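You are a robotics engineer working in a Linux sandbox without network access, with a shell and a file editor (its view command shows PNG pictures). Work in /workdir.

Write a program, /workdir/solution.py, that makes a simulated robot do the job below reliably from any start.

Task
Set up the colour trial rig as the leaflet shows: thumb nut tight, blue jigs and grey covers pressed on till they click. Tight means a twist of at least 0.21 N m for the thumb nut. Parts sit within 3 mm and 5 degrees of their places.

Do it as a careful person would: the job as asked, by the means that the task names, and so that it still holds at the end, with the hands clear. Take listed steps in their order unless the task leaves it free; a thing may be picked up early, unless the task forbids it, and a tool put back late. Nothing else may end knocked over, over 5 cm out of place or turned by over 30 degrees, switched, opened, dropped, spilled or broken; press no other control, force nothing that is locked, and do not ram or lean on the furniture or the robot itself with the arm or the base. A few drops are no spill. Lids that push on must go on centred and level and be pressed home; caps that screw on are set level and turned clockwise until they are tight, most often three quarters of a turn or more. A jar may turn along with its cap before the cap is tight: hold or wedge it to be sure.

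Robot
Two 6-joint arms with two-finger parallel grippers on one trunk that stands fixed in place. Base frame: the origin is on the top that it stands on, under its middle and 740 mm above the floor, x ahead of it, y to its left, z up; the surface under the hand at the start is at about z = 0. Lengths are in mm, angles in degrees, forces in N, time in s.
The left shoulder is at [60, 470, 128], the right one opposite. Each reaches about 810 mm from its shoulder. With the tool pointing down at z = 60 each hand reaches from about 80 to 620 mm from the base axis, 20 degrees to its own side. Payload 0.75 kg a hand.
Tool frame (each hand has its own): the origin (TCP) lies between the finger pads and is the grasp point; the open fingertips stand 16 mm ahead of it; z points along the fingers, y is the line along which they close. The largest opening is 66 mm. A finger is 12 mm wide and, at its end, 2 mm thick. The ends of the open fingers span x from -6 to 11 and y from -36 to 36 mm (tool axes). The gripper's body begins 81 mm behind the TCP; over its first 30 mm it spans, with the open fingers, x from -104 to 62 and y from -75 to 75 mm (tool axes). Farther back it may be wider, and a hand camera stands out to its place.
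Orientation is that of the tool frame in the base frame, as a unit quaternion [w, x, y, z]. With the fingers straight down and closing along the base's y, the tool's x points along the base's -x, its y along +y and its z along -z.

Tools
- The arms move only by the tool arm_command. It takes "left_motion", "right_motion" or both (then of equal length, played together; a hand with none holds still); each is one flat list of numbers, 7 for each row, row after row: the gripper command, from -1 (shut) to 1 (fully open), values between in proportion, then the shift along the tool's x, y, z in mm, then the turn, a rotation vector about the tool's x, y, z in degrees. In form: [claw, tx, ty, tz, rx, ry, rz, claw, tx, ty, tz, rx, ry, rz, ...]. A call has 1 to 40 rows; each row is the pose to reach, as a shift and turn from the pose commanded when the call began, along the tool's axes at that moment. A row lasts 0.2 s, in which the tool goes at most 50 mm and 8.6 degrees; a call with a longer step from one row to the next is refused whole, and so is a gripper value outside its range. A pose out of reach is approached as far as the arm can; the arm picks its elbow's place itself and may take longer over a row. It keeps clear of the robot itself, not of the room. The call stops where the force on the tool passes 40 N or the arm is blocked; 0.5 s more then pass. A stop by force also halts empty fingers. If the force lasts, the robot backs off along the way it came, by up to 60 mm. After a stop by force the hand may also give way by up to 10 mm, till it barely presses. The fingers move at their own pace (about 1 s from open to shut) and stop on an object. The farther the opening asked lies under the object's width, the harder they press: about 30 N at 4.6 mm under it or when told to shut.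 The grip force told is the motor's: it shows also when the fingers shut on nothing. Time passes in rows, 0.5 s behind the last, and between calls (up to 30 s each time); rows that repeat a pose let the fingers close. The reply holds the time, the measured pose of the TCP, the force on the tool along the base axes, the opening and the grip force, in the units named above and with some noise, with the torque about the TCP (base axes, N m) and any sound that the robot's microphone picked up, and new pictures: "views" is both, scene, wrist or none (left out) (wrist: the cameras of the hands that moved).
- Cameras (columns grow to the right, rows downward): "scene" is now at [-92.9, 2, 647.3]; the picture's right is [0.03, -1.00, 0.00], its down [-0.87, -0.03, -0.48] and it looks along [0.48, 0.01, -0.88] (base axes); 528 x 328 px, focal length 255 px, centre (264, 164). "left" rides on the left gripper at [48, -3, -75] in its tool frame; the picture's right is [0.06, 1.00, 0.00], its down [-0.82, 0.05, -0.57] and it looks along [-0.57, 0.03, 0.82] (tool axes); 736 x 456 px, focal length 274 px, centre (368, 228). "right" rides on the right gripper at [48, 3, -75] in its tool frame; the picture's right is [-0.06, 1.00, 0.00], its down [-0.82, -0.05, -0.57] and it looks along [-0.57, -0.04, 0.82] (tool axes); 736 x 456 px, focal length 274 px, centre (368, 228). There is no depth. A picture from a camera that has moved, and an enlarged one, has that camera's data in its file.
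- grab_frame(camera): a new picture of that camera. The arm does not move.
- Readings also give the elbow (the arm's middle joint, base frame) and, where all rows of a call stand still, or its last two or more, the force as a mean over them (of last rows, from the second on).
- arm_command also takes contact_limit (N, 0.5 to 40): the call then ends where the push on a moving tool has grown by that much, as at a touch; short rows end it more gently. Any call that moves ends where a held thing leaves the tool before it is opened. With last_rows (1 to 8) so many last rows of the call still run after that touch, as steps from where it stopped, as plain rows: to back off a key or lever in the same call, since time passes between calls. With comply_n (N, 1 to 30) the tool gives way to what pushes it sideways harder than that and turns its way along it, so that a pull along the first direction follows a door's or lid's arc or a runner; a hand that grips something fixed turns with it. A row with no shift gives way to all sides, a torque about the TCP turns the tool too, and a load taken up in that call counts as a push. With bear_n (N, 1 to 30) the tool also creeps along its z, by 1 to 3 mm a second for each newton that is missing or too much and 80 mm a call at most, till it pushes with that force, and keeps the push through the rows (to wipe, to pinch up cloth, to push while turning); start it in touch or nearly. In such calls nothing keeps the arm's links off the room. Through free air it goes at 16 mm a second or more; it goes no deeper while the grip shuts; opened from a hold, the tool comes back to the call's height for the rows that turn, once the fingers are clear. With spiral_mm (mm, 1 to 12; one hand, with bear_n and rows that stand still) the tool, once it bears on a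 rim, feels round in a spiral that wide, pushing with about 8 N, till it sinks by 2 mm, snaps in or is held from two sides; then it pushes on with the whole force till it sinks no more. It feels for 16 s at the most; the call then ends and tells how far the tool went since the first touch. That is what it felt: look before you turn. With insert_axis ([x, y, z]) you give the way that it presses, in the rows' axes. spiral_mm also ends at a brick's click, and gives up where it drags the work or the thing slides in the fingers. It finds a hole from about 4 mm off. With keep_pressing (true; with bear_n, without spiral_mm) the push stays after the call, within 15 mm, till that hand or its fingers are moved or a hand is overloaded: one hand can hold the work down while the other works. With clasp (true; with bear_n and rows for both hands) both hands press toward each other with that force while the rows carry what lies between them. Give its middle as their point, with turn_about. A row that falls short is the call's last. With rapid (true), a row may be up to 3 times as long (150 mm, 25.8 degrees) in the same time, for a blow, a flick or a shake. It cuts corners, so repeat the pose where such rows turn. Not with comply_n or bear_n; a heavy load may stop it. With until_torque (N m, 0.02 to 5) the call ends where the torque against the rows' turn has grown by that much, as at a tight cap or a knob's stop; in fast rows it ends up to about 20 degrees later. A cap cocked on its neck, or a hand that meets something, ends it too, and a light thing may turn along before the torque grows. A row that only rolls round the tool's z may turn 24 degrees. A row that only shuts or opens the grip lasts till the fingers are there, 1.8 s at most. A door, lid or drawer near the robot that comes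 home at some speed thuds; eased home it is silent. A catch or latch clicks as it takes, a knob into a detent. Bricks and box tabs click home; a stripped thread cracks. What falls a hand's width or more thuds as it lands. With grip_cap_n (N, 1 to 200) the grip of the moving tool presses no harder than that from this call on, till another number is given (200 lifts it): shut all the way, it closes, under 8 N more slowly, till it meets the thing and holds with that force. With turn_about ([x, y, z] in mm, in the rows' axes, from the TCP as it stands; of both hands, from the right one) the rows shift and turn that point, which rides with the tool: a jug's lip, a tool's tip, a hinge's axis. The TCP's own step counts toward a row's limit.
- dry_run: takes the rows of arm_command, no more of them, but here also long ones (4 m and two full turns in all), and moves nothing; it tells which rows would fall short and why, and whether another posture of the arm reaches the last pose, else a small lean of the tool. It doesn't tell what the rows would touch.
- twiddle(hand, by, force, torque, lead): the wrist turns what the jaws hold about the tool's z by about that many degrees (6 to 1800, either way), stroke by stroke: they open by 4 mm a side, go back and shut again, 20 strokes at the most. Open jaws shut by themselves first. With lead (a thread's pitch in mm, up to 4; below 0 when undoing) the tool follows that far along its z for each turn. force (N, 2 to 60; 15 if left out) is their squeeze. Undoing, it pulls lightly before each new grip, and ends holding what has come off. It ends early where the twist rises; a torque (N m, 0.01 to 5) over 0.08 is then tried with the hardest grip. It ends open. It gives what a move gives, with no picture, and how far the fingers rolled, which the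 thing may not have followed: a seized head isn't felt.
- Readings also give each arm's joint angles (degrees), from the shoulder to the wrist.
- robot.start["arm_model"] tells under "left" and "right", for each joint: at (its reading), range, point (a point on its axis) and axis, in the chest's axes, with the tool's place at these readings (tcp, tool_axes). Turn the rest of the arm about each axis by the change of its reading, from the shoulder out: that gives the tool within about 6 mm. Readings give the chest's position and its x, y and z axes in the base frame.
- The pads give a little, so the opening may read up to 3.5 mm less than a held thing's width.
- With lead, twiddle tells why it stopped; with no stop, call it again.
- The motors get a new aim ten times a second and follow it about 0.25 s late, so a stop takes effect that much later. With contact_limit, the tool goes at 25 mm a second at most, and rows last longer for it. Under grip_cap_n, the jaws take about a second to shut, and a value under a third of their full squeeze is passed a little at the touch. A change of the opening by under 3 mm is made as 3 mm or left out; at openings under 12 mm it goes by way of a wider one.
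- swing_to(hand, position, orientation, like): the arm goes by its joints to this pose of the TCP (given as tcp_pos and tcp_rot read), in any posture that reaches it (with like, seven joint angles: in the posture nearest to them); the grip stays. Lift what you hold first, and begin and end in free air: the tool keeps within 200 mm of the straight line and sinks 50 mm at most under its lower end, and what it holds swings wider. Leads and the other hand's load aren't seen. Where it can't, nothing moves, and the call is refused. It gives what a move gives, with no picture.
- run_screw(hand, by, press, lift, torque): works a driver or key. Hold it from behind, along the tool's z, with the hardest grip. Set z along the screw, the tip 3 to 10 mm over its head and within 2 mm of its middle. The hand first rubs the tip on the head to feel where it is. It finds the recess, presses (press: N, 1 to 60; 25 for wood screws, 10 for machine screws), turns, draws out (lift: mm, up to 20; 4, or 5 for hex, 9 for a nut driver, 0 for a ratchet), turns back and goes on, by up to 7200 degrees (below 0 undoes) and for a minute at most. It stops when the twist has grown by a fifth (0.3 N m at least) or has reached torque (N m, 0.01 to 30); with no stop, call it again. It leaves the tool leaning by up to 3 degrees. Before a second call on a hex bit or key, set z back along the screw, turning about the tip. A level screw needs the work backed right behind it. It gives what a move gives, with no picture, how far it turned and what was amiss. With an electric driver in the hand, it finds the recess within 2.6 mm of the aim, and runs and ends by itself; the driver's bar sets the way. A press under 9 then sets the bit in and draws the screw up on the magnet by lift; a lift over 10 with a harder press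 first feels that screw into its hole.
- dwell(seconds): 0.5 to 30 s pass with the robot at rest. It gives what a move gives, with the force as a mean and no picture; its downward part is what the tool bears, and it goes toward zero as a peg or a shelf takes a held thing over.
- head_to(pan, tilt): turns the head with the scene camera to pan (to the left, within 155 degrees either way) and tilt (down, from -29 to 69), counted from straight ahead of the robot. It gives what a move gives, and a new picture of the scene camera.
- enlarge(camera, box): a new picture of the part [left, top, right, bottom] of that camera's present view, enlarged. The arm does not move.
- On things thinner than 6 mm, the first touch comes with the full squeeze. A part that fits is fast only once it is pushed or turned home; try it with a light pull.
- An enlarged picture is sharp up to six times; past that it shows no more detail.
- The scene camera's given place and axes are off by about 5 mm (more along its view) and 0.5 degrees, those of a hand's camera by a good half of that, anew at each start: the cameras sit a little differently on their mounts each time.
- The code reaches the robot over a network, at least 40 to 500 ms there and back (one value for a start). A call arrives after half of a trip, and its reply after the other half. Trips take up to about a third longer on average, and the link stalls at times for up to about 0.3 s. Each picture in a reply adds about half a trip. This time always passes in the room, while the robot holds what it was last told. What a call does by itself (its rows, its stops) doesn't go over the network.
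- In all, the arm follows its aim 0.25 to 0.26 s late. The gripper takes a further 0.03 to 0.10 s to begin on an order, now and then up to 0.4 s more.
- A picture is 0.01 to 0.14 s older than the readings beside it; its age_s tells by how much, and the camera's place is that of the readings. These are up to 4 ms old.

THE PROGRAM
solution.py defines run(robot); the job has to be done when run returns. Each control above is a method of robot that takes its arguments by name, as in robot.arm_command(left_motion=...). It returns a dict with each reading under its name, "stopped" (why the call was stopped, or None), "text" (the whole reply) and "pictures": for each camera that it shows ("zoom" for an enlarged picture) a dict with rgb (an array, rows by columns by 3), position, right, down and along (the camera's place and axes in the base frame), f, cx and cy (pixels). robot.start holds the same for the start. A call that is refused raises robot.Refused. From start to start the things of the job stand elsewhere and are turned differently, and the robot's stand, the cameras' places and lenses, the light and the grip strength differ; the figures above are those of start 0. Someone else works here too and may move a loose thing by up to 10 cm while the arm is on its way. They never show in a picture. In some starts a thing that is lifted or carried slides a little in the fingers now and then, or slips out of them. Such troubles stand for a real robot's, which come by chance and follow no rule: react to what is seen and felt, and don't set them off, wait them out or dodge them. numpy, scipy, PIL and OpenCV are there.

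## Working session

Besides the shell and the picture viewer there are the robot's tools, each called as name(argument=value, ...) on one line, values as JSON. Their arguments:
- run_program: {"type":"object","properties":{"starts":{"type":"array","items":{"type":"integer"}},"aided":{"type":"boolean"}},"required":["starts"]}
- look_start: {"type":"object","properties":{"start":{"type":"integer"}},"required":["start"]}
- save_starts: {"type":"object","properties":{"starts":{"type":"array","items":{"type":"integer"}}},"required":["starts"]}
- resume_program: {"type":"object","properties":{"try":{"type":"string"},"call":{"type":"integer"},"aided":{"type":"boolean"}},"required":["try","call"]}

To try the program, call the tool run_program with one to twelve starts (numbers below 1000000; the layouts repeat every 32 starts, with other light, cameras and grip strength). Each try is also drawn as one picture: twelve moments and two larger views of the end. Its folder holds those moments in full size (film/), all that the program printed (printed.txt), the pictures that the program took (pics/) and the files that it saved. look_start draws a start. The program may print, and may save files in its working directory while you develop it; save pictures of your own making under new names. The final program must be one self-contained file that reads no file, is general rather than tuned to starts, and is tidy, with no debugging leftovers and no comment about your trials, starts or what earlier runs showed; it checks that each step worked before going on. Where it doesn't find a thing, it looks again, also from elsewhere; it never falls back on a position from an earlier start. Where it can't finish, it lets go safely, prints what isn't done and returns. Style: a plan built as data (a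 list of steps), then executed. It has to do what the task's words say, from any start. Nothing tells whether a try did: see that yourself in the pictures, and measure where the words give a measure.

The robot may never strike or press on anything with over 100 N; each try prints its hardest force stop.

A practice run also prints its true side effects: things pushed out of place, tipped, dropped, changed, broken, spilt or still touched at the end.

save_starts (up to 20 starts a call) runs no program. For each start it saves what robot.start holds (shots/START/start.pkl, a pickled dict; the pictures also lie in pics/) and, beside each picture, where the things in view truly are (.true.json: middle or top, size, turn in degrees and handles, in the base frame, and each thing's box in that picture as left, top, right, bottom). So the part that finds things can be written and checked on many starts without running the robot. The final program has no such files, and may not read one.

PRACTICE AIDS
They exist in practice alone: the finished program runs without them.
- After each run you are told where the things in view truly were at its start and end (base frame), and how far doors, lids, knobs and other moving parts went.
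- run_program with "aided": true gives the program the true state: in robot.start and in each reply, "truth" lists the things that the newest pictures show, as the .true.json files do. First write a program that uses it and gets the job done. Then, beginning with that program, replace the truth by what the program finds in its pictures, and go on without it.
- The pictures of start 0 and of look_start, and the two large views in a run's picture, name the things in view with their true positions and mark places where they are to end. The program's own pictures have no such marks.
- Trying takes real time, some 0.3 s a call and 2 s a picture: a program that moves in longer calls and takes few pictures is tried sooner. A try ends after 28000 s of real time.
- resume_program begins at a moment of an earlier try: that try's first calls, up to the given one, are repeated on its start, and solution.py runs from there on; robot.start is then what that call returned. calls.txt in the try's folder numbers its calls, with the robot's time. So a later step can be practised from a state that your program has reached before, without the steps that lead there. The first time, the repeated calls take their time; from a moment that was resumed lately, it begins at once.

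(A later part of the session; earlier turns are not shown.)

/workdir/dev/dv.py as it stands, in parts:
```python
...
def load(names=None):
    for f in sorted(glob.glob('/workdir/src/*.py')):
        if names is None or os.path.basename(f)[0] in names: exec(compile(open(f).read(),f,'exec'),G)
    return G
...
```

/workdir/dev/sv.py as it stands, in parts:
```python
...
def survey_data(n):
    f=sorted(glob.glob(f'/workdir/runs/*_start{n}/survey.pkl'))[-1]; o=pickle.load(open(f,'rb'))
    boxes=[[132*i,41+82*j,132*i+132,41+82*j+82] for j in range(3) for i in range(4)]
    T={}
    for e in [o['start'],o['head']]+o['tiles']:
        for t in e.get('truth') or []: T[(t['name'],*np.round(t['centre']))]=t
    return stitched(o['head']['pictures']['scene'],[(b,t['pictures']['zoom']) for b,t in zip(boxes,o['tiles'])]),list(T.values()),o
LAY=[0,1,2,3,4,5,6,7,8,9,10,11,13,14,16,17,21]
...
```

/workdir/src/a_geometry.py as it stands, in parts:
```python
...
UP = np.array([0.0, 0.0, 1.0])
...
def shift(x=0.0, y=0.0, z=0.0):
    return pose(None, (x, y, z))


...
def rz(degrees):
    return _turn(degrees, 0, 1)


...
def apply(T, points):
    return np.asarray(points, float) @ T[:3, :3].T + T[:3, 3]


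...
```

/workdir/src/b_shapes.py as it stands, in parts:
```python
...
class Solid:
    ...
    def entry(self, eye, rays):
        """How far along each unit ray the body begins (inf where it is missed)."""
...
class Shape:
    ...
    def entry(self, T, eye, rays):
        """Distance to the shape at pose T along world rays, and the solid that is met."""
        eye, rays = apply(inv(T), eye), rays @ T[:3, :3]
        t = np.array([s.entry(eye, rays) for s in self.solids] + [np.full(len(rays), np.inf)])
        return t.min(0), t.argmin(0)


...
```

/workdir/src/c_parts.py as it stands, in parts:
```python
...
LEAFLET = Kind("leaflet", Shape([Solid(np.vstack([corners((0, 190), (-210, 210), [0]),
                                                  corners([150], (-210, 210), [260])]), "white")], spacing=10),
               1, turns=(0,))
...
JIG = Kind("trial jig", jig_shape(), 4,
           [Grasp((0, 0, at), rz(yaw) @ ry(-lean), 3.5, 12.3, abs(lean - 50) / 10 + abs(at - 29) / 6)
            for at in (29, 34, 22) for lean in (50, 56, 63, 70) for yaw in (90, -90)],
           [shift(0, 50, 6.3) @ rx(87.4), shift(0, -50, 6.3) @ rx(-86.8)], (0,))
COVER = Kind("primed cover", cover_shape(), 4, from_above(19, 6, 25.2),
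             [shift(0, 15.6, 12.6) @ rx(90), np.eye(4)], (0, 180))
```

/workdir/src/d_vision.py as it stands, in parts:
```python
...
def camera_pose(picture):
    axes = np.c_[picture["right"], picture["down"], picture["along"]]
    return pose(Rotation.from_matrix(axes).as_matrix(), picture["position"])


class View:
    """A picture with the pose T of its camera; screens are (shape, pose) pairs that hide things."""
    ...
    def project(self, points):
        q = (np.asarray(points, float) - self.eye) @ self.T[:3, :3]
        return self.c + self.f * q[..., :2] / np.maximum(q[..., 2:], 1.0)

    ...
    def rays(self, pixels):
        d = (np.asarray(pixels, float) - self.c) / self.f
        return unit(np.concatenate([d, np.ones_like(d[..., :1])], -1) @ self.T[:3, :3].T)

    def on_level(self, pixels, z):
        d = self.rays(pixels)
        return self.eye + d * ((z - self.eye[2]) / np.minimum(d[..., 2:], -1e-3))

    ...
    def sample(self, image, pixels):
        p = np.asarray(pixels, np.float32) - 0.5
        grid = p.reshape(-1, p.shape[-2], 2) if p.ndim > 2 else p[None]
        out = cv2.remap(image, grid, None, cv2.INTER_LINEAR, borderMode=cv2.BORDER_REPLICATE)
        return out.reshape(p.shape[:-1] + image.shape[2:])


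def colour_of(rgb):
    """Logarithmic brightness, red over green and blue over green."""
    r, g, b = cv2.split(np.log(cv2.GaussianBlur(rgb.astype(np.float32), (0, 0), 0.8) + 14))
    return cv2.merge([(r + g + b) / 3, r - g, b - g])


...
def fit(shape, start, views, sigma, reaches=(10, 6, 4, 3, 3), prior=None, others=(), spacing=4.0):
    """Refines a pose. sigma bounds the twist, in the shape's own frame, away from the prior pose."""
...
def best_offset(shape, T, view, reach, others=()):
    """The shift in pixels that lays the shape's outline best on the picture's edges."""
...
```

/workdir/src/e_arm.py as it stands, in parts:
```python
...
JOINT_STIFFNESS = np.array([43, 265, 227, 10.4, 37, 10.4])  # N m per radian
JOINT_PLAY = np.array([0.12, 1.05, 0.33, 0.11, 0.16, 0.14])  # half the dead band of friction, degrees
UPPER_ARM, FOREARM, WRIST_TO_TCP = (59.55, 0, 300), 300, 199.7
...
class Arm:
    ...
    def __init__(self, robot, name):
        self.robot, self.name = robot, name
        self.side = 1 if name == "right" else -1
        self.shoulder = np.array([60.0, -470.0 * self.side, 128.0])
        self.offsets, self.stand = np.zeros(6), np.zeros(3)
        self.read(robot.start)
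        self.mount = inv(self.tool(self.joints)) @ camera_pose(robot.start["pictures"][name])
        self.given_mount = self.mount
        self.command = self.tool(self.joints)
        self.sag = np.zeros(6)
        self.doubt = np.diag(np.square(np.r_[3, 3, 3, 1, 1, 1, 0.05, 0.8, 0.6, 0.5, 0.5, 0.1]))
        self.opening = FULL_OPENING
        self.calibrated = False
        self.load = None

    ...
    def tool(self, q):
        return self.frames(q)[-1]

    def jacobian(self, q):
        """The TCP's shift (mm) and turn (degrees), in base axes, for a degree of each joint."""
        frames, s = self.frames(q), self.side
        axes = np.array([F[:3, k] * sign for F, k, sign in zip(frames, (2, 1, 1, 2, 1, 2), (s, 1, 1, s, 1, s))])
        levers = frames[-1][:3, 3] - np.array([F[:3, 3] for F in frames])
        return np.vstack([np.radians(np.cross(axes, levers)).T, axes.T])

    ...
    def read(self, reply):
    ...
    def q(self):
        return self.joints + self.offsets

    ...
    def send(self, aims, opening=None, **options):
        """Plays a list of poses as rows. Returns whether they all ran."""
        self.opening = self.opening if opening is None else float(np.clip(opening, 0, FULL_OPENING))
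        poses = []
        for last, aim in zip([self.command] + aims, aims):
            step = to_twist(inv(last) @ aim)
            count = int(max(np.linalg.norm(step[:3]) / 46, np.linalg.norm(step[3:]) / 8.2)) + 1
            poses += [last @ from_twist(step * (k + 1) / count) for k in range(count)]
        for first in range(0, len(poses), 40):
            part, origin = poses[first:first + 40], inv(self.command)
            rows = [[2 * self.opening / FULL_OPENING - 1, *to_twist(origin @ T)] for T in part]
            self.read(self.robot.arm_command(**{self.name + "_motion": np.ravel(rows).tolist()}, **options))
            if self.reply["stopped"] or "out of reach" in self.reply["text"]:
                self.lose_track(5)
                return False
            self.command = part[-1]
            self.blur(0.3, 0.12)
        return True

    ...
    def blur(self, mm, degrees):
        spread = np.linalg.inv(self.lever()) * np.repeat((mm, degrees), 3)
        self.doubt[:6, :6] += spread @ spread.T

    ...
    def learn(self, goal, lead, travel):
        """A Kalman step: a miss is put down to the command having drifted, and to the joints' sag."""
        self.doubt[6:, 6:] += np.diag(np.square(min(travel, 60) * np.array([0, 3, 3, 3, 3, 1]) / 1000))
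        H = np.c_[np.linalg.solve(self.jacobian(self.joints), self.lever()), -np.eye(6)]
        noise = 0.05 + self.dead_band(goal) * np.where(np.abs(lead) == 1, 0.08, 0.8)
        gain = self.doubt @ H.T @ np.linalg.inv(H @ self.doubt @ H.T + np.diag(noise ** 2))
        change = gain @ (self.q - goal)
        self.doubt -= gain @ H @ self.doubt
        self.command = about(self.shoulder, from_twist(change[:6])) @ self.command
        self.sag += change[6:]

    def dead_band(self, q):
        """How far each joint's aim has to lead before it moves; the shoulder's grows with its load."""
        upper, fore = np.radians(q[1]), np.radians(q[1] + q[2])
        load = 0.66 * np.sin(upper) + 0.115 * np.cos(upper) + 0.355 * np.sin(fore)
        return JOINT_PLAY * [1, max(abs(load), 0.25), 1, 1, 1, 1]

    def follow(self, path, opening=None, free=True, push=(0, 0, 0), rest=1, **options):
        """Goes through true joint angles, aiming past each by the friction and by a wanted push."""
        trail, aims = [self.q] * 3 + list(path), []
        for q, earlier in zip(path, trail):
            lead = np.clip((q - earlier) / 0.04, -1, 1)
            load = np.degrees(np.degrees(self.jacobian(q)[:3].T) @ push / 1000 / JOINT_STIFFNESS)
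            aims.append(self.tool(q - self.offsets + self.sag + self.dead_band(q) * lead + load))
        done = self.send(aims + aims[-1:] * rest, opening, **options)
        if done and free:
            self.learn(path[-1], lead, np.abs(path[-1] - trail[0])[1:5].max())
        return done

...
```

```bash
cd /workdir && cat dev/harness.py dev/x_t1.py dev/kf.py dev/build.py dev/dv.py dev/sv.py dev/fake.py
```

```text
import pickle,os,time,base64,zlib,sys
np.set_printoptions(precision=2,suppress=True,linewidth=190)
LOG=[]; OUT=open('trace.txt','w'); NCALL=[0]; T00=time.process_time()
def say(*a): print('[%d]'%NCALL[0],*a,file=OUT,flush=True)
class Proxy:
    def __init__(s,r): s.r=r; s.start=r.start; s.Refused=r.Refused; s.truth={}
    def __getattr__(s,n):
        f=getattr(s.r,n)
        def g(**k):
            NCALL[0]+=1; o=f(**k)
            extra={x:o[x] for x in o if not(x.startswith(('left','right','chest','head')) or x in('text','pictures','clock','stopped','truth','taken','stops so far'))}
            if o.get('stopped') or extra or 'out of reach' in o['text']: say('   !!',n,o.get('stopped'),extra,'OOR' if 'out of reach' in o['text'] else '')
            if o.get('truth'): s.last_truth=o['truth']
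            return o
        return g
def short(T):
    return '(%.1f %.1f %.1f | tilt %.1f yaw %.1f)'%(*T[:3,3],angle_between(T[:3,2],UP),heading(T[:3,0]))
def overlay(tag,view,items):
    im=view.rgb.copy()
    for shape,T,col in items:
        P=outline(shape,T,view,3.0)[0]
        for u,v in view.project(apply(T,P)): im[int(v),int(u)]=col
    cv2.putText(im,'%d %s'%(NCALL[0],tag),(3,14),0,0.5,(255,255,0),1,cv2.LINE_AA)
    cv2.imwrite('v_%04d_%s.jpg'%(NCALL[0],tag.replace(' ','_')),im[...,::-1],[cv2.IMWRITE_JPEG_QUALITY,88])
def wrapm(cls,name):
    def deco(h):
        f=getattr(cls,name); setattr(cls,name,lambda s,*a,**k:h(f,s,*a,**k))
    return deco
@wrapm(Arm,'follow')
def _(f,s,path,*a,**k):
    r=f(s,path,*a,**k); G=s.tool(path[-1]); P=s.pose; e=to_twist(inv(G)@P)
    say('  %s n=%d to'%(s.name[0],len(path)),G[:3,3].round(1),'err',(P[:3,3]-G[:3,3]).round(1),'%.1fdeg'%np.linalg.norm(e[3:]),'F',s.force.round(0),'w %.1f'%s.width,'' if r else 'STOP')
    return r
MOT=[]
@wrapm(Arm,'send')
def _(f,s,aims,*a,**k):
    c=s.command; j=s.joints; r=f(s,aims,*a,**k); MOT.append(dict(call=NCALL[0],arm=s.name,step=inv(c)@aims[-1],j0=j,j=s.joints,ok=r,stand=s.stand,force=s.force,n=len(aims),load=s.load and s.load.thing.kind.name,clock=s.reply['clock'])); return r
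@wrapm(Arm,'learn')
def _(f,s,goal,lead,travel):
    MOT[-1].update(goal=goal-s.offsets,lead=lead,travel=travel); f(s,goal,lead,travel)
@wrapm(Arm,'set_opening')
def _(f,s,o,*a,**k):
    P=s.pose; r=f(s,o,*a,**k); say('  open %.1f -> %.1f  %.0fN moved'%(o,s.width,s.squeeze),(s.pose[:3,3]-P[:3,3]).round(1)); return r
@wrapm(Cell,'view')
def _(f,s,arm):
    v=f(s,arm); LOG.append(dict(call=NCALL[0],arm=arm.name,jpg=cv2.imencode('.png',v.rgb)[1],T=v.T,f=v.f,c=v.c,tool=arm.pose,width=arm.width,load=arm.load and (arm.load.thing.kind.name,arm.load.grip),things=[(t.kind.name,t.T,bool(t.seat)) for t in s.things])); return v
@wrapm(Cell,'refit')
def _(f,s,thing,view,*a,**k):
    F=f(s,thing,view,*a,**k); say(' refit',thing.kind.name,'%.2f n=%d'%(F.support,F.count),short(F.T),'moved',(apply(F.T,thing.shape.centre)-thing.middle).round(1)); overlay('refit',view,[(thing.shape,F.T,(0,255,0))]); return F
@wrapm(Cell,'check_grip')
def _(f,s,arm,view,*a,**k):
    g=arm.load.grip; F=f(s,arm,view,*a,**k); say(' grip %.2f n=%d'%(F.support,F.count),'change',to_twist(inv(g)@arm.load.grip).round(1)); sc,view.screens=view.screens,[]; overlay('grip',view,[(arm.load.shape,F.T,(0,255,0))]); view.screens=sc; return F
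@wrapm(Cell,'drift')
def _(f,s,view,*a,**k):
    D=f(s,view,*a,**k); say(' drift',to_twist(inv(s.rig.T)@D@s.rig.T).round(2)); overlay('rig',view,[(joined([(t.shape,t.T) for t in s.things if t is s.rig or t.seat]),D,(0,255,0))]); return D
KINDS={k.name:k for k in globals().values() if isinstance(k,Kind)}
def snapshot(cell,tag):
    st=dict(call=NCALL[0],arms=[{k:v for k,v in a.__dict__.items() if k not in('robot','reply','load')} for a in cell.arms],things=[(t.kind.name,t.T,t.seat and getattr(t.seat,'key',t.seat)) for t in cell.things],clutter=cell.clutter.astype('f2'),at=cell.at_work and cell.at_work.name)
    pickle.dump(st,open('state_%04d_%s.pkl'%(NCALL[0],tag),'wb')); say('== state',tag,'cpu %.0f'%(time.process_time()-T00))
def restore(cell,st):
    for a,d in zip(cell.arms,st['arms']): a.__dict__.update(d)
    cell.things=[]
    for n,T,seat in st['things']: t=Thing(KINDS[n],T); t.seat=seat; cell.things.append(t)
    cell.rig=next(t for t in cell.things if t.kind is BASE); cell.clutter=st['clutter'].astype(float); cell.at_work=next((a for a in cell.arms if a.name==st['at']),None); NCALL[0]=st['call']
def finish(): pickle.dump(MOT,open('mot.pkl','wb')); pickle.dump(LOG,open('log.pkl','wb')); OUT.flush()
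TR=[('drive wheel',228,205,-20),('spray shield',435,223,-2),('wheel spindle',300,390,0),('drip cone',469,-65,0),('wheel spindle',138,262,0),('drip cone',160,-61,0),('wheel spindle',109,98,0),('drip cone',350,-211,0),('wheel spindle',614,316,0),('drip cone',183,88,0),('thumb nut',212,21,0),('trial jig',504,87,-43),('primed cover',259,-108,-170),('trial jig',513,-449,133),('primed cover',308,-461,0),('trial jig',109,-179,68),('base',338,20,0),('rack',472,-236,-4),('leaflet',547,22,0),('primed cover',160,-240,-170),('primed cover',375,-440,90),('trial jig',425,-460,-20)]
def place(cell,kind,rel,catches):
    opts=[]
    for t in cell.things:
        if t.kind is kind and not t.seat:
            p=transfer(cell.arms,t,t.T,alike(kind,cell.rig.T@rel),cell.obstacles(t),catches[0])
            if p: opts.append((p[0].cost+p[1].cost+p[0].grasp.cost,t,p))
    c,t,(pick,put)=min(opts,key=lambda o:o[0])
    say('PLACE',kind.name,pick.arm.name,'cost %.1f'%c,'lean %.0f'%angle_between(-pick.grasp.T[:3,2],UP),pick.opening,put.opening,pick.empty.round(0),put.loaded.round(0))
    take(cell,t,pick); P=thread_on(cell,put,catches); say(' at',to_twist(inv(P)@put.arm.pose@put.arm.load.grip).round(1))
    let_go(cell,put); t.T=P; F=cell.refit(t,cell.view(put.arm),(2,2,4,2,2,2)); t.T=put.place; t.seat=True; print(kind.name,to_twist(inv(P)@F.T).round(1))
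def run(robot):
    robot=Proxy(robot); cell=Cell(robot)
    try:
        for a in cell.arms: a.sweep([cell.parking(a)])
        cell.things=[Thing(KINDS[n],shift(x,y,0)@rz(yaw)@KINDS[n].rests[0]) for n,x,y,yaw in TR]; cell.rig=next(t for t in cell.things if t.kind is BASE)
        cell.clutter=np.vstack([turned([(45,0),(45,600)],'').surface(15)[:,:3]]+[turned([(100,0),(70,130)],'',(60,s*470)).surface(12)[:,:3] for s in(1,-1)])
        for a in cell.arms[::-1]: cell.calibrate(a); say(a.offsets,a.stand,short(cell.rig.T))
        snapshot(cell,'cal')
        place(cell,WHEEL,shift(z=30),[62,25]); snapshot(cell,'wheel')
        for x,y in PINS[::-1]: place(cell,SPINDLE,shift(x,y,30),[22]); snapshot(cell,'spindle')
        place(cell,SHIELD,shift(z=55),[56,37,26]); snapshot(cell,'shield')
        t=next(t for t in cell.things if t.kind is NUT)
        pick,put=transfer(cell.arms,t,t.T,alike(NUT,cell.rig.T@shift(z=74)),cell.obstacles(t),18,[Grasp((0,0,8.5),np.eye(4),5.5,29.6,middle=0)])
        take(cell,t,pick); P=thread_on(cell,put,[18],stop=True); a=put.arm
        for k in range(4):
            r=robot.twiddle(hand=a.name,by=1800,force=15,torque=0.3,lead=1.25); a.read(r); say(r['text']); say(to_twist(inv(P)@a.pose@a.load.grip)); overlay('nut',cell.view(a),[])
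    except Exception as e:
        import traceback; traceback.print_exc(file=sys.stdout)
    finish()
import sys; sys.path.insert(0,'/workdir/dev')
from dv import *; globals().update(load('abcde'))
from scipy.optimize import minimize
np.set_printoptions(precision=2,suppress=True,linewidth=190)
class Rb: start=pickle.load(open('/workdir/shots/0/start.pkl','rb'))
A={n:Arm(Rb,n) for n in('left','right')}
def basis(a,q):
    F=a.frames(q); s=a.side; up,fo=np.radians(q[1]),np.radians(q[1]+q[2]); T=F[-1]
    ax=np.array([f[:3,k]*g for f,k,g in zip(F,(2,1,1,2,1,2),(s,1,1,s,1,s))])
    tz=ax@np.cross(T[:3,2],-UP); tx=ax@np.cross(T[:3,0],-UP)
    B=[]
    for j,vals in ((1,[np.sin(up),np.cos(up),np.sin(fo),tz[1]]),(2,[np.sin(fo),tz[2]]),(3,[tz[3],tx[3]]),(4,[tz[4],tx[4]]),(5,[tx[5]])):
        for v in vals: b=np.zeros(6); b[j]=v; B.append(b)
    return np.array(B).T
def prep(files):
    seqs=[]
    for f in files:
        M=pickle.load(open(f,'rb'))
        for n,a in A.items():
            seq=[]
            for m in M:
                if m['arm']==n: seq.append(dict(m,T=a.tool(m['j']),J=a.jacobian(m['j']),B=basis(a,m['j']),db=a.dead_band(m['j'])))
            if seq: seqs.append((a,seq))
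    return seqs
def replay(seqs,pm=.3,pd=.12,ps=3,n0=.05,n1=.08,sb=1.0,x0=None,sd=.1,show=False,s0=(.05,.3,.3,.1,.1,.1)):
    ll=0; errs=[]; X=[]
    for a,seq in seqs:
        C=a.tool(seq[0]['j0']); nb=seq[0]['B'].shape[1]; x=np.zeros(6+nb+6) if x0 is None else x0.copy()
        P=np.diag(np.r_[5,5,5,1.5,1.5,1.5,s0,[sb]*nb,[sd]*6]**2)
        for m in seq:
            C=C@m['step']; L=np.eye(6); L[:3,3:]=np.radians(np.cross(np.eye(3),m['T'][:3,3]-a.shoulder)).T
            S=np.linalg.inv(L)*np.repeat((pm,pd),3); P[:6,:6]+=S@S.T
            if not m['ok']: C=m['T'].copy(); P[:6]=0; P[:,:6]=0; P[:6,:6]=S@S.T*100; continue
            if 'lead' not in m: continue
            P[6:12,6:12]+=np.diag(np.square(min(m['travel'],60)*np.array([0,1,1,1,1,.3])*ps/1000))
            Ji=np.linalg.inv(m['J']); D=C@inv(m['T']); d=np.r_[C[:3,3]-m['T'][:3,3],to_twist(D)[3:]]
            G=np.c_[np.eye(6),m['B'],np.diag(m['db']*m['lead'])]
            r=-(Ji@d)+G@x+m['db']*m['lead']; H=np.c_[Ji@L,-G]
            R=np.diag((n0+m['db']*np.where(np.abs(m['lead'])==1,n1,.8))**2); Sg=H@P@H.T+R; Si=np.linalg.inv(Sg)
            z=r@Si@r; ll+=.5*(9*np.log(1+z/3)+np.linalg.slogdet(Sg)[1]); K=P@H.T@Si; c=K@r; P=P-K@H@P
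            C=about(a.shoulder,from_twist(c[:6]))@C; x+=c[6:]; errs.append(np.r_[m['travel'],(m['J']@r)[:3]])
        X.append(x)
    E=np.array(errs); far=E[:,0]>10
    if show: print('ll %.0f far'%ll,np.sqrt((E[far,1:]**2).mean(0)),'near',np.sqrt((E[~far,1:]**2).mean(0)),len(E)); print(np.array(X))
    return ll,np.mean(X,0)
if __name__=='__main__':
    seqs=prep(sys.argv[1:])
    replay(seqs,sb=0,sd=0,show=True,s0=(.05,.8,.6,.5,.5,.1)); _,x=replay(seqs,show=True); x[:6]=0
    r=minimize(lambda p:replay(seqs,*np.exp(p),sb=.1,x0=x)[0],np.log([.3,.12,3,.05,.08]),method='Nelder-Mead',options=dict(maxfev=150)); print(np.exp(r.x).round(3)); replay(seqs,*np.exp(r.x),sb=.1,x0=x,show=True)
import sys,glob,os
# build.py LETTERS [extra.py ...] -> solution.py
letters=sys.argv[1]
parts=[open(f).read() for f in sorted(glob.glob('/workdir/src/*.py')) if letters=='all' or os.path.basename(f)[0] in letters]
parts+=[open(f).read() for f in sys.argv[2:]]
s=''.join(p.rstrip('\n')+'\n\n\n' for p in parts).rstrip('\n')+'\n'
compile(s,'solution.py','exec'); open('/workdir/solution.py','w').write(s); print(len(s.split('\n')),'lines')
import pickle,sys,glob,os,time
G={}
def load(names=None):
    for f in sorted(glob.glob('/workdir/src/*.py')):
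        if names is None or os.path.basename(f)[0] in names: exec(compile(open(f).read(),f,'exec'),G)
    return G
def draw(view,shape,T,im=None,col=(0,255,0),k=1,others=()):
    cv2=G['cv2']; np=G['np']
    if im is None: im=cv2.resize(view.rgb,None,fx=k,fy=k,interpolation=cv2.INTER_CUBIC)
    P,n,a,b=G['outline'](shape,T,view,3.0/k,others)
    for u,v in view.project(G['apply'](T,P))*k: im[int(v),int(u)]=col
    return im
def sheet(ims,cols,out='/tmp/m1.png',scale=1.0):
    cv2=G['cv2']; np=G['np']
    h=max(i.shape[0] for i in ims); w=max(i.shape[1] for i in ims)
    M=np.zeros((h*((len(ims)+cols-1)//cols),w*cols,3),'u1')
    for k,i in enumerate(ims): M[(k//cols)*h:(k//cols)*h+i.shape[0],(k%cols)*w:(k%cols)*w+i.shape[1]]=i
    if scale!=1: M=cv2.resize(M,None,fx=scale,fy=scale,interpolation=cv2.INTER_AREA)
    cv2.imwrite(out,M[...,::-1])
def text(im,s,at=(3,14),col=(255,255,0)):
    G['cv2'].putText(im,s,at,0,0.45,col,1,G['cv2'].LINE_AA); return im
def plot(series,w=520,h=300,title=''):
    """series: list of (x,y,colour,join)"""
    cv2=G['cv2']; np=G['np']; im=np.full((h,w,3),255,'u1')
    X=np.concatenate([s[0] for s in series]); Y=np.concatenate([s[1] for s in series]); x0,x1,y0,y1=X.min(),X.max(),Y.min(),Y.max()
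    f=lambda x,y:(int(30+(x-x0)/(x1-x0+1e-9)*(w-40)),int(h-15-(y-y0)/(y1-y0+1e-9)*(h-35)))
    if y0<0<y1: cv2.line(im,f(x0,0),f(x1,0),(200,200,200))
    for x,y,c,j in series:
        P=[f(a,b) for a,b in zip(x,y)]
        for p in P: cv2.circle(im,p,2,c,-1)
        if j:
            for p,q in zip(P,P[1:]): cv2.line(im,p,q,c,1,cv2.LINE_AA)
    text(im,f'{title} x {x0:.2f}..{x1:.2f} y {y0:.2f}..{y1:.2f}',col=(0,0,0)); return im
import sys; sys.path.insert(0,'/workdir/dev')
from dv import *; globals().update(load('abd'))
ZOOM=4
def stitched(overview, tiles):
    """One sharp picture from an overview and enlarged parts of it, in the overview's colours."""
    rgb = cv2.resize(overview["rgb"], None, fx=ZOOM, fy=ZOOM, interpolation=cv2.INTER_CUBIC)
    for (left, top, right, bottom), tile in tiles:
        coarse = overview["rgb"][top:bottom, left:right].astype(np.float32)
        small = cv2.resize(tile["rgb"], coarse.shape[1::-1], interpolation=cv2.INTER_AREA).astype(np.float32)
        ratio = (cv2.GaussianBlur(coarse, (0, 0), 9) + 8) / (cv2.GaussianBlur(small, (0, 0), 9) + 8)
        size = ((right - left) * ZOOM, (bottom - top) * ZOOM)
        sharp = (cv2.resize(tile["rgb"], size, interpolation=cv2.INTER_AREA) + 8.0) * cv2.resize(ratio, size) - 8
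        rgb[top * ZOOM:bottom * ZOOM, left * ZOOM:right * ZOOM] = np.clip(sharp, 0, 255)
    return dict(overview, rgb=rgb, **{key: overview[key] * ZOOM for key in ("f", "cx", "cy")})
def survey_data(n):
    f=sorted(glob.glob(f'/workdir/runs/*_start{n}/survey.pkl'))[-1]; o=pickle.load(open(f,'rb'))
    boxes=[[132*i,41+82*j,132*i+132,41+82*j+82] for j in range(3) for i in range(4)]
    T={}
    for e in [o['start'],o['head']]+o['tiles']:
        for t in e.get('truth') or []: T[(t['name'],*np.round(t['centre']))]=t
    return stitched(o['head']['pictures']['scene'],[(b,t['pictures']['zoom']) for b,t in zip(boxes,o['tiles'])]),list(T.values()),o
LAY=[0,1,2,3,4,5,6,7,8,9,10,11,13,14,16,17,21]
if __name__=='__main__':
    for k,n in enumerate((14,9)):
        p,T,o=survey_data(n); print(n,len(T),[(round(t['pictures']['zoom']['f']/p['f'],3),t['pictures']['zoom']['cx'],t['pictures']['zoom']['cy']) for t in o['tiles'][:5]],p['cx'],p['cy'])
        sheet([p['rgb'][100:1200,150:2000]],1,f'/tmp/m{k+1}.png',0.85)
# offline planning check of x_t1's choices
import os,pickle,time; os.chdir('/tmp')
exec(open('/workdir/solution.py').read())
class Rb: start=pickle.load(open('/workdir/shots/0/start.pkl','rb'))
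cell=Cell(Rb)
cell.things=[Thing(KINDS[n],shift(x,y,0)@rz(yaw)@KINDS[n].rests[0]) for n,x,y,yaw in TR]; cell.rig=next(t for t in cell.things if t.kind is BASE)
for kind,rel,lift in [(WHEEL,shift(z=30),62)]+[(SPINDLE,shift(x,y,30),22) for x,y in PINS[::-1]]+[(SHIELD,shift(z=55),56),(NUT,shift(z=74),18)]+[(CONE,shift(x,y,57),54) for x,y in PINS]:
    opts=[]; t0=time.time()
    for t in cell.things:
        if t.kind is kind and not t.seat:
            p=transfer(cell.arms,t,t.T,alike(kind,cell.rig.T@rel),cell.obstacles(t),lift)
            if p: opts.append((p[0].cost+p[1].cost+p[0].grasp.cost,t,p))
    c,t,(pick,put)=min(opts,key=lambda o:o[0]); a=pick.arm; t1=time.time()
    a.joints=cell.parking(a); r1=route(a,pick.empty,cell.obstacles(),40); a.joints=pick.loaded; a.load=Load(t,inv(pick.grasp.T)); r2=route(a,put.loaded,cell.obstacles(),30); a.load=None
    print(kind.name,len(opts),pick.arm.name,'cost %.1f'%c,'lean %.0f'%angle_between(-pick.grasp.T[:3,2],UP),pick.opening,put.opening,pick.empty.round(0),put.loaded.round(0),'%.1fs %.1fs'%(t1-t0,time.time()-t1),[round(a.tool(q)[2,3]) for q in r1+r2])
    t.T=put.place; t.seat=True
```

```bash
cd /workdir && python3 dev/kf.py runs/018_start0/mot.pkl runs/019_start0/mot.pkl 2>&1 | tail -20; nproc; free -g
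```

```text
Traceback (most recent call last):
  File "/workdir/dev/kf.py", line 47, in <module>
    seqs=prep(sys.argv[1:])
  File "/workdir/dev/kf.py", line 18, in prep
    M=pickle.load(open(f,'rb'))
                  ~~~~^^^^^^^^
FileNotFoundError: [Errno 2] No such file or directory: 'runs/018_start0/mot.pkl'
2
               total        used        free      shared  buff/cache   available
Mem:               3           0           3           0           0           3
Swap:              0           0           0
```

View /workdir/start0/pics/000_scene.png

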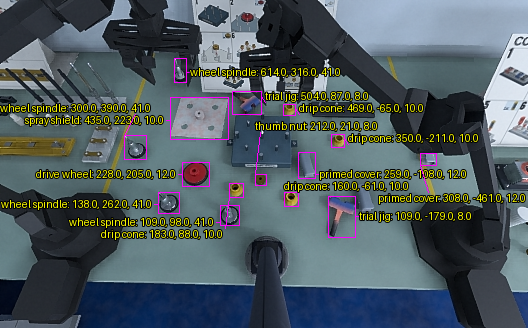

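```bash
cd /workdir && python3 dev/kf.py runs/019_start0/mot.pkl 2>&1 | tail -20; ls runs | tail -40 | tr '\n' ' '; ls runs/019_start0 | head -30
```

```text
ll -186 far [1.01 0.99 3.57] near [0.67 0.85 1.31] 50
[[ 0.   -0.7  -0.48 -0.09  0.42  0.16  0.    0.    0.    0.    0.    0.    0.    0.    0.    0.    0.    0.    0.    0.    0.    0.    0.  ]
 [ 0.   -0.75  0.02 -0.21 -0.17  0.1   0.    0.    0.    0.    0.    0.    0.    0.    0.    0.    0.    0.    0.    0.    0.    0.    0.  ]]
ll -228 far [0.71 0.9  2.37] near [0.63 0.79 1.29] 50
[[ 0.   -0.15 -0.24 -0.03  0.12  0.04 -1.06  0.07 -0.52 -0.25 -0.33  0.09 -0.41  0.1   0.29  0.21  0.35 -0.01  0.04  0.17 -0.08 -0.04 -0.03]
 [ 0.   -0.2   0.18 -0.24 -0.11  0.05 -0.78 -0.33 -0.39  0.09 -0.31 -0.2  -0.38  0.14  0.37 -0.08 -0.02  0.05  0.07  0.03  0.01 -0.01 -0.01]]
[0.37 0.12 0.17 0.04 0.  ]
ll -289 far [0.48 0.82 0.73] near [0.56 0.78 1.15] 50
[[ 0.   -0.01 -0.14 -0.07 -0.06  0.02 -0.99 -0.1  -0.48 -0.16 -0.37 -0.07 -0.41  0.11  0.31  0.07  0.27  0.    0.    0.22 -0.09 -0.1  -0.07]
 [ 0.   -0.15 -0.04 -0.02  0.02  0.06 -0.94 -0.14 -0.46 -0.04 -0.33 -0.07 -0.42  0.08  0.3  -0.03  0.11  0.09  0.16  0.14 -0.01 -0.04 -0.01]]
002_start1 003_start0 004_start0 005_start0 005_start3 006_start0 007_start0 010_start0 010_start1 010_start10 010_start2 010_start3 010_start4 010_start5 010_start6 010_start7 010_start8 010_start9 011_start0 011_start8 012_start0 013_start0 014_start0 015_start0 016_start11 016_start13 016_start14 016_start16 016_start17 016_start21 017_start0 018_start0 019_start0 calls.txt
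film
film.png
log.pkl
mot.pkl
pics
printed.txt
solution.py
state_0039_cal.pkl
state_0061_wheel.pkl
state_0083_spindle.pkl
trace.txt
v_0041_refit.jpg
v_0046_grip.jpg
v_0049_grip.jpg
v_0049_rig.jpg
v_0051_grip.jpg
v_0051_rig.jpg
v_0061_refit.jpg
v_0063_refit.jpg
v_0068_grip.jpg
v_0071_grip.jpg
v_0071_rig.jpg
v_0073_grip.jpg
v_0073_rig.jpg
v_0083_refit.jpg
v_0085_refit.jpg
v_0090_grip.jpg
```

```bash
cd /workdir && python3 - <<'E'
import re
p='src/e_arm.py'; s=open(p).read()
s=s.replace("JOINT_PLAY = np.array([0.12, 1.05, 0.33, 0.11, 0.16, 0.14])","JOINT_PLAY = np.array([0.12, 1.1, 0.39, 0.11, 0.15, 0.135])")
s=s.replace("np.r_[3, 3, 3, 1, 1, 1, 0.05, 0.8, 0.6, 0.5, 0.5, 0.1]","np.r_[3, 3, 3, 1, 1, 1, 0.05, 0.3, 0.3, 0.15, 0.15, 0.1]")
s=s.replace("self.blur(0.3, 0.12)","self.blur(0.37, 0.12)")
s=s.replace("np.array([0, 3, 3, 3, 3, 1]) / 1000","np.array([0, 0.6, 0.6, 0.6, 0.6, 0.2]) / 1000")
s=s.replace("noise = 0.05 + self.dead_band(goal) * np.where(np.abs(lead) == 1, 0.08, 0.8)","noise = 0.04 + self.dead_band(goal) * np.where(np.abs(lead) == 1, 0.03, 0.8)")
s=s.replace('''    def follow(self, path''','''    def droop(self, q):
        """How far the weight of the arm bends each joint away from its aim."""
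        upper, fore, T = np.radians(q[1]), np.radians(q[1] + q[2]), self.tool(q)
        by_hand, by_camera = np.cross(T[:3, [2, 0]].T, -UP) @ self.jacobian(q)[3:]
        by_arm = (0, 0.97 * np.sin(upper) + 0.12 * np.cos(upper) + 0.47 * np.sin(fore), 0.35 * np.sin(fore), 0, 0, 0)
        return by_arm + by_hand * (0, 0.1, 0.07, 0.41, -0.3, 0) - by_camera * (0, 0, 0, 0.1, 0, 0.2)

    def follow(self, path''')
s=s.replace("q - self.offsets + self.sag + self.dead_band(q) * lead + load","q - self.offsets - self.droop(q) + self.sag + self.dead_band(q) * lead + load")
open(p,'w').write(s)
E
python3 dev/build.py all dev/harness.py dev/x_t1.py
```

```text
1257 lines
```

run_program(starts=[0], aided=true)

```text
start 0: the program ran to its end; ended at 160 s after 66 calls; force stops 0; side effects: none; picture: runs/020_start0/film.png
truly, at the start (base frame, mm): drive wheel middle [228.0, 205.0, 12.0], turned -20.0 degrees; spray shield middle [435.0, 223.0, 10.0], turned -2.0 degrees; wheel spindle middle [300.0, 390.0, 41.0], turned 118.0 degrees; drip cone middle [469.0, -65.0, 10.0], turned -49.0 degrees; wheel spindle middle [138.0, 262.0, 41.0], turned -170.0 degrees; drip cone middle [160.0, -61.0, 10.0], turned 20.0 degrees; wheel spindle middle [109.0, 98.0, 41.0], turned -74.0 degrees; drip cone middle [350.0, -211.0, 10.0], turned 166.0 degrees; wheel spindle middle [614.0, 316.0, 41.0], turned 70.0 degrees; drip cone middle [183.0, 88.0, 10.0], turned -50.0 degrees; thumb nut middle [212.0, 21.0, 8.0], turned 163.0 degrees; trial jig middle [504.0, 87.0, 8.0], turned -43.0 degrees; primed cover middle [259.0, -108.0, 12.0], turned -170.0 degrees; trial jig middle [513.0, -449.0, 8.0], turned 133.0 degrees; primed cover middle [308.0, -461.0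, 12.0], turned 0.0 degrees; trial jig middle [109.0, -179.0, 8.0], turned 68.0 degrees
truly, at the end (base frame, mm): drive wheel middle [338.0, 20.0, 42.0], turned -30.0 degrees; spray shield middle [435.0, 223.0, 10.0], turned -2.0 degrees; wheel spindle middle [208.0, 427.0, 41.0], turned 119.0 degrees; drip cone middle [469.0, -65.0, 10.0], turned -49.0 degrees; wheel spindle middle [138.0, 262.0, 41.0], turned -170.0 degrees; drip cone middle [160.0, -61.0, 10.0], turned 20.0 degrees; wheel spindle middle [109.0, 98.0, 41.0], turned -74.0 degrees; drip cone middle [350.0, -211.0, 10.0], turned 166.0 degrees; wheel spindle middle [614.0, 316.0, 41.0], turned 70.0 degrees; drip cone middle [183.0, 88.0, 10.0], turned -50.0 degrees; thumb nut middle [212.0, 21.0, 8.0], turned 163.0 degrees; trial jig middle [504.0, 87.0, 8.0], turned -43.0 degrees; primed cover middle [259.0, -108.0, 12.0], turned -170.0 degrees; trial jig middle [513.0, -449.0, 8.0], turned 133.0 degrees; primed cover middle [308.0, -461.0, 12.0], turned 0.0 degrees; trial jig middle [109.0, -179.0, 8.0], turned 68.0 degrees
drive wheel [-0.1 -0.1 -0.3  1.1  0.5 -0. ]
Traceback (most recent call last):
  File "solution.py", line 1247, in run
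    for x,y in PINS[::-1]: place(cell,SPINDLE,shift(x,y,30),[22]); snapshot(cell,'spindle')
                           ~~~~~^^^^^^^^^^^^^^^^^^^^^^^^^^^^^^^^^
  File "solution.py", line 1236, in place
    take(cell,t,pick); P=thread_on(cell,put,catches); say(' at',to_twist(inv(P)@put.arm.pose@put.arm.load.grip).round(1))
    ~~~~^^^^^^^^^^^^^
  File "solution.py", line 1102, in take
    raise Trouble("the %s is not where it was" % thing.kind.name)
<run_path>.Trouble: the wheel spindle is not where it was
```

```bash
cd /workdir && python3 dev/sv.py
```

```text
14 16 [(1.0, 1056.0, 492.0), (1.0, 528.0, 492.0), (1.0, 0.0, 492.0), (1.0, -528.0, 492.0), (1.0, 1056.0, 164.0)] 1056.0 656.0
9 16 [(1.0, 1056.0, 492.0), (1.0, 528.0, 492.0), (1.0, 0.0, 492.0), (1.0, -528.0, 492.0), (1.0, 1056.0, 164.0)] 1056.0 656.0
```

View /tmp/m1.png

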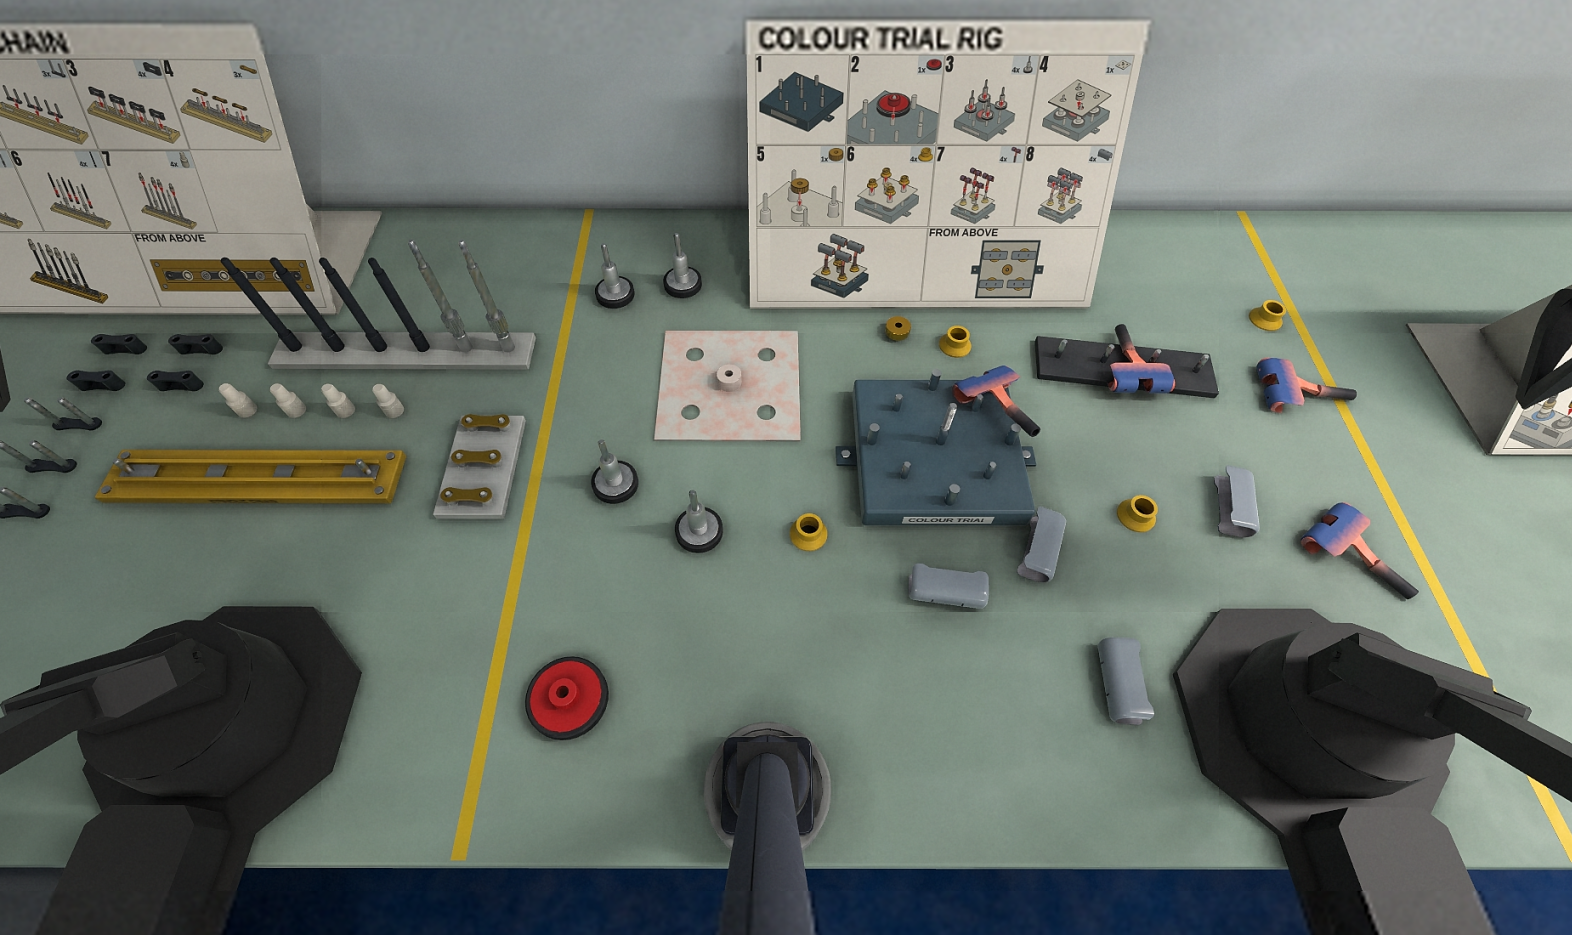

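View /tmp/m2.png

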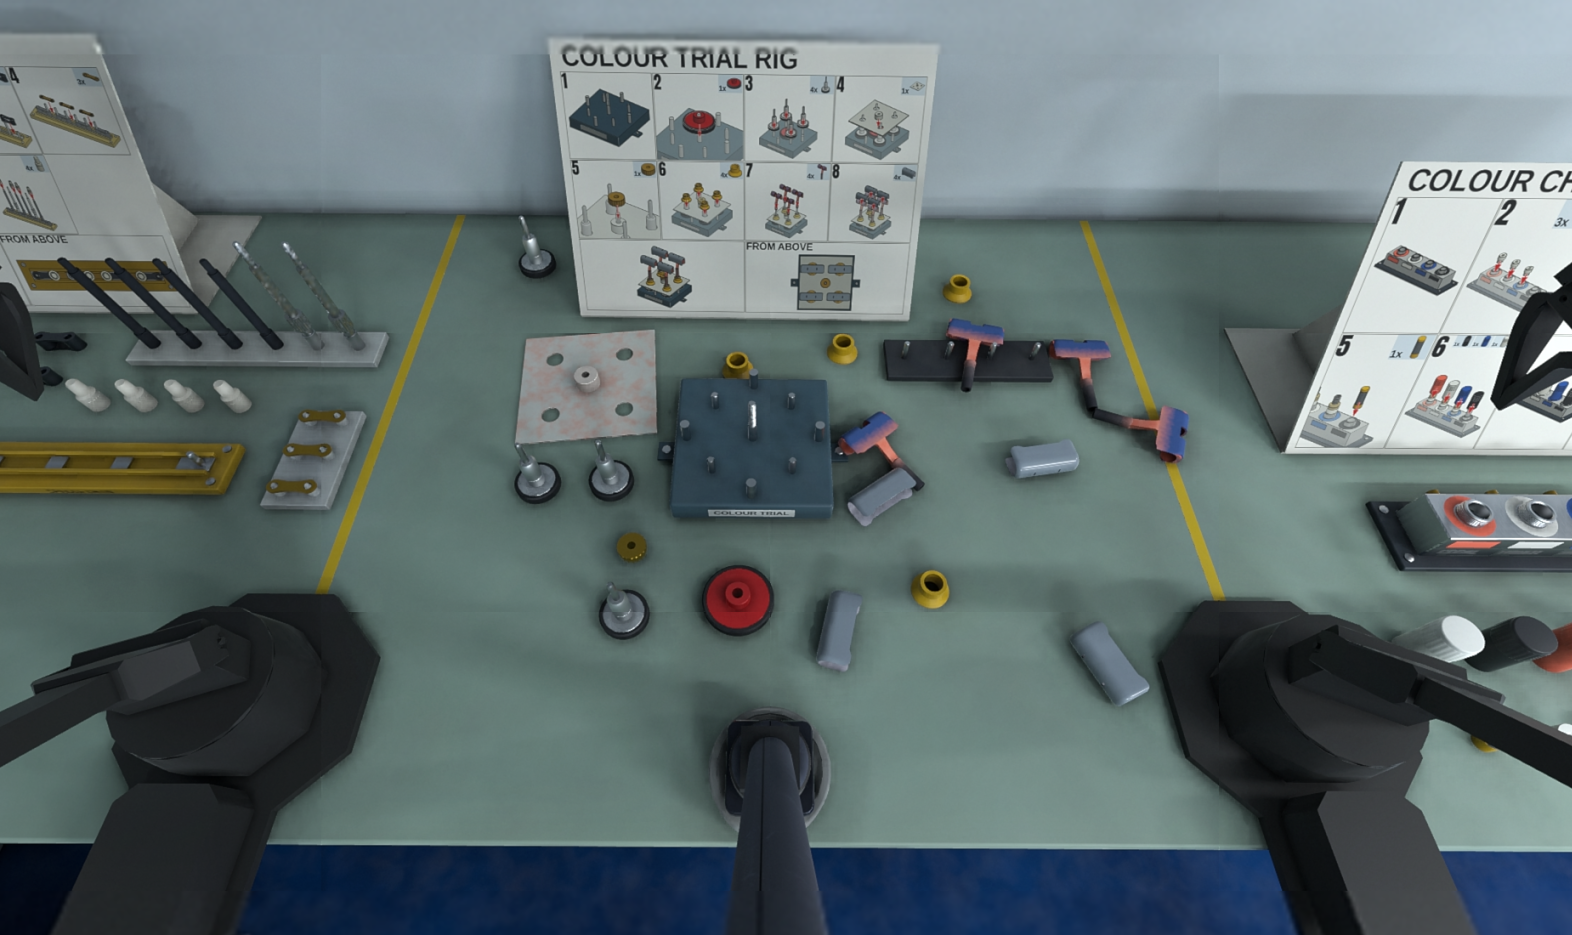

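```bash
cd /workdir && cat > dev/col.py <<'E'
import sys; sys.path.insert(0,'/workdir/dev')
from sv import *; globals().update(load('abcd'))
np.set_printoptions(precision=2,suppress=True,linewidth=190)
KINDS={k.name:k for k in list(globals().values()) if isinstance(k,Kind)}
S={}; out={}
for n in LAY:
    p,TT,o=survey_data(n); v=View(p,camera_pose(p)); C=colour_of(v.rgb)
    g=np.mgrid[60:640:10,-560:400:10].reshape(2,-1).T; uv=v.project(np.c_[g,0*g[:,0]]); t=np.median(v.sample(C,uv),0); print(n,t,len(TT),set(x['name'] for x in TT)-set(KINDS))
    out[n]=[]
    for e in TT:
        k=KINDS.get(e['name'])
        if not k or k is LEAFLET: continue
        best=None
        for r in k.rests if k is JIG else k.rests[:1]:
            T=shift(*e['centre'][:2],0)@rz(e['turn_deg'] if 'turn_deg' in e else e['turn'])@r
            m=v.project(apply(T,k.shape.centre)); d=best_offset(k.shape,T,v,14); z=apply(T,k.shape.centre)[2]
            T=shift(*(v.on_level(m+d,z)-v.on_level(m,z)))@T
            F=fit(k.shape,T,[v],(5,5,5,1,1,0 if k.round else 1) if k in(JIG,COVER) else (5,5,.5,.2,.2,0 if k.round else 2))
            if best is None or F.support>best.support: best=F
        out[n].append((k.name,best.T,best.support))
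        if best.support<.75: print('   low',k.name,e['centre'],round(best.support,2)); continue
        U=v.project(apply(best.T,k.shape.points)); lo,hi=U.min(0).astype(int),U.max(0).astype(int)+1
        G2=np.stack(np.meshgrid(np.arange(lo[0],hi[0]),np.arange(lo[1],hi[1])),-1)
        d,i=k.shape.entry(best.T,v.eye,v.rays(G2.reshape(-1,2)+.5)); tags=np.where(np.isfinite(d),np.array([s.tag for s in k.shape.solids]+[''])[i],'').reshape(G2.shape[:2])
        for tag in set(tags.ravel())-{''}:
            M=ndimage.binary_erosion(tags==tag,iterations=1); c=C[lo[1]:hi[1],lo[0]:hi[0]][M]-t
            S.setdefault(tag,[]).append(c[np.random.permutation(len(c))[:300]])
    S.setdefault('table',[]).append(v.sample(C,uv)-t)
pickle.dump(({k:np.vstack(x) for k,x in S.items()},out),open('/workdir/dev/col.pkl','wb'))
E
python3 -c "
import pickle,glob
o=pickle.load(open(sorted(glob.glob('runs/*_start0/survey.pkl'))[-1],'rb')); print(o['head']['truth'][0])"; python3 dev/col.py
```

```text
{'name': 'drive wheel', 'centre': [228.0, 205.0, 12.0], 'size': [71.0, 71.0, 24.0], 'yaw': -20.0, 'tilt': 0, 'foot_top_z': [0.0, 24.0]}
0 [ 4.8  -0.19  0.04] 16 set()Traceback (most recent call last):
  File "/workdir/dev/col.py", line 15, in <module>
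    T=shift(*e['centre'][:2],0)@rz(e['turn_deg'] if 'turn_deg' in e else e['turn'])@r
                                                                         ~^^^^^^^^
KeyError: 'turn'
```

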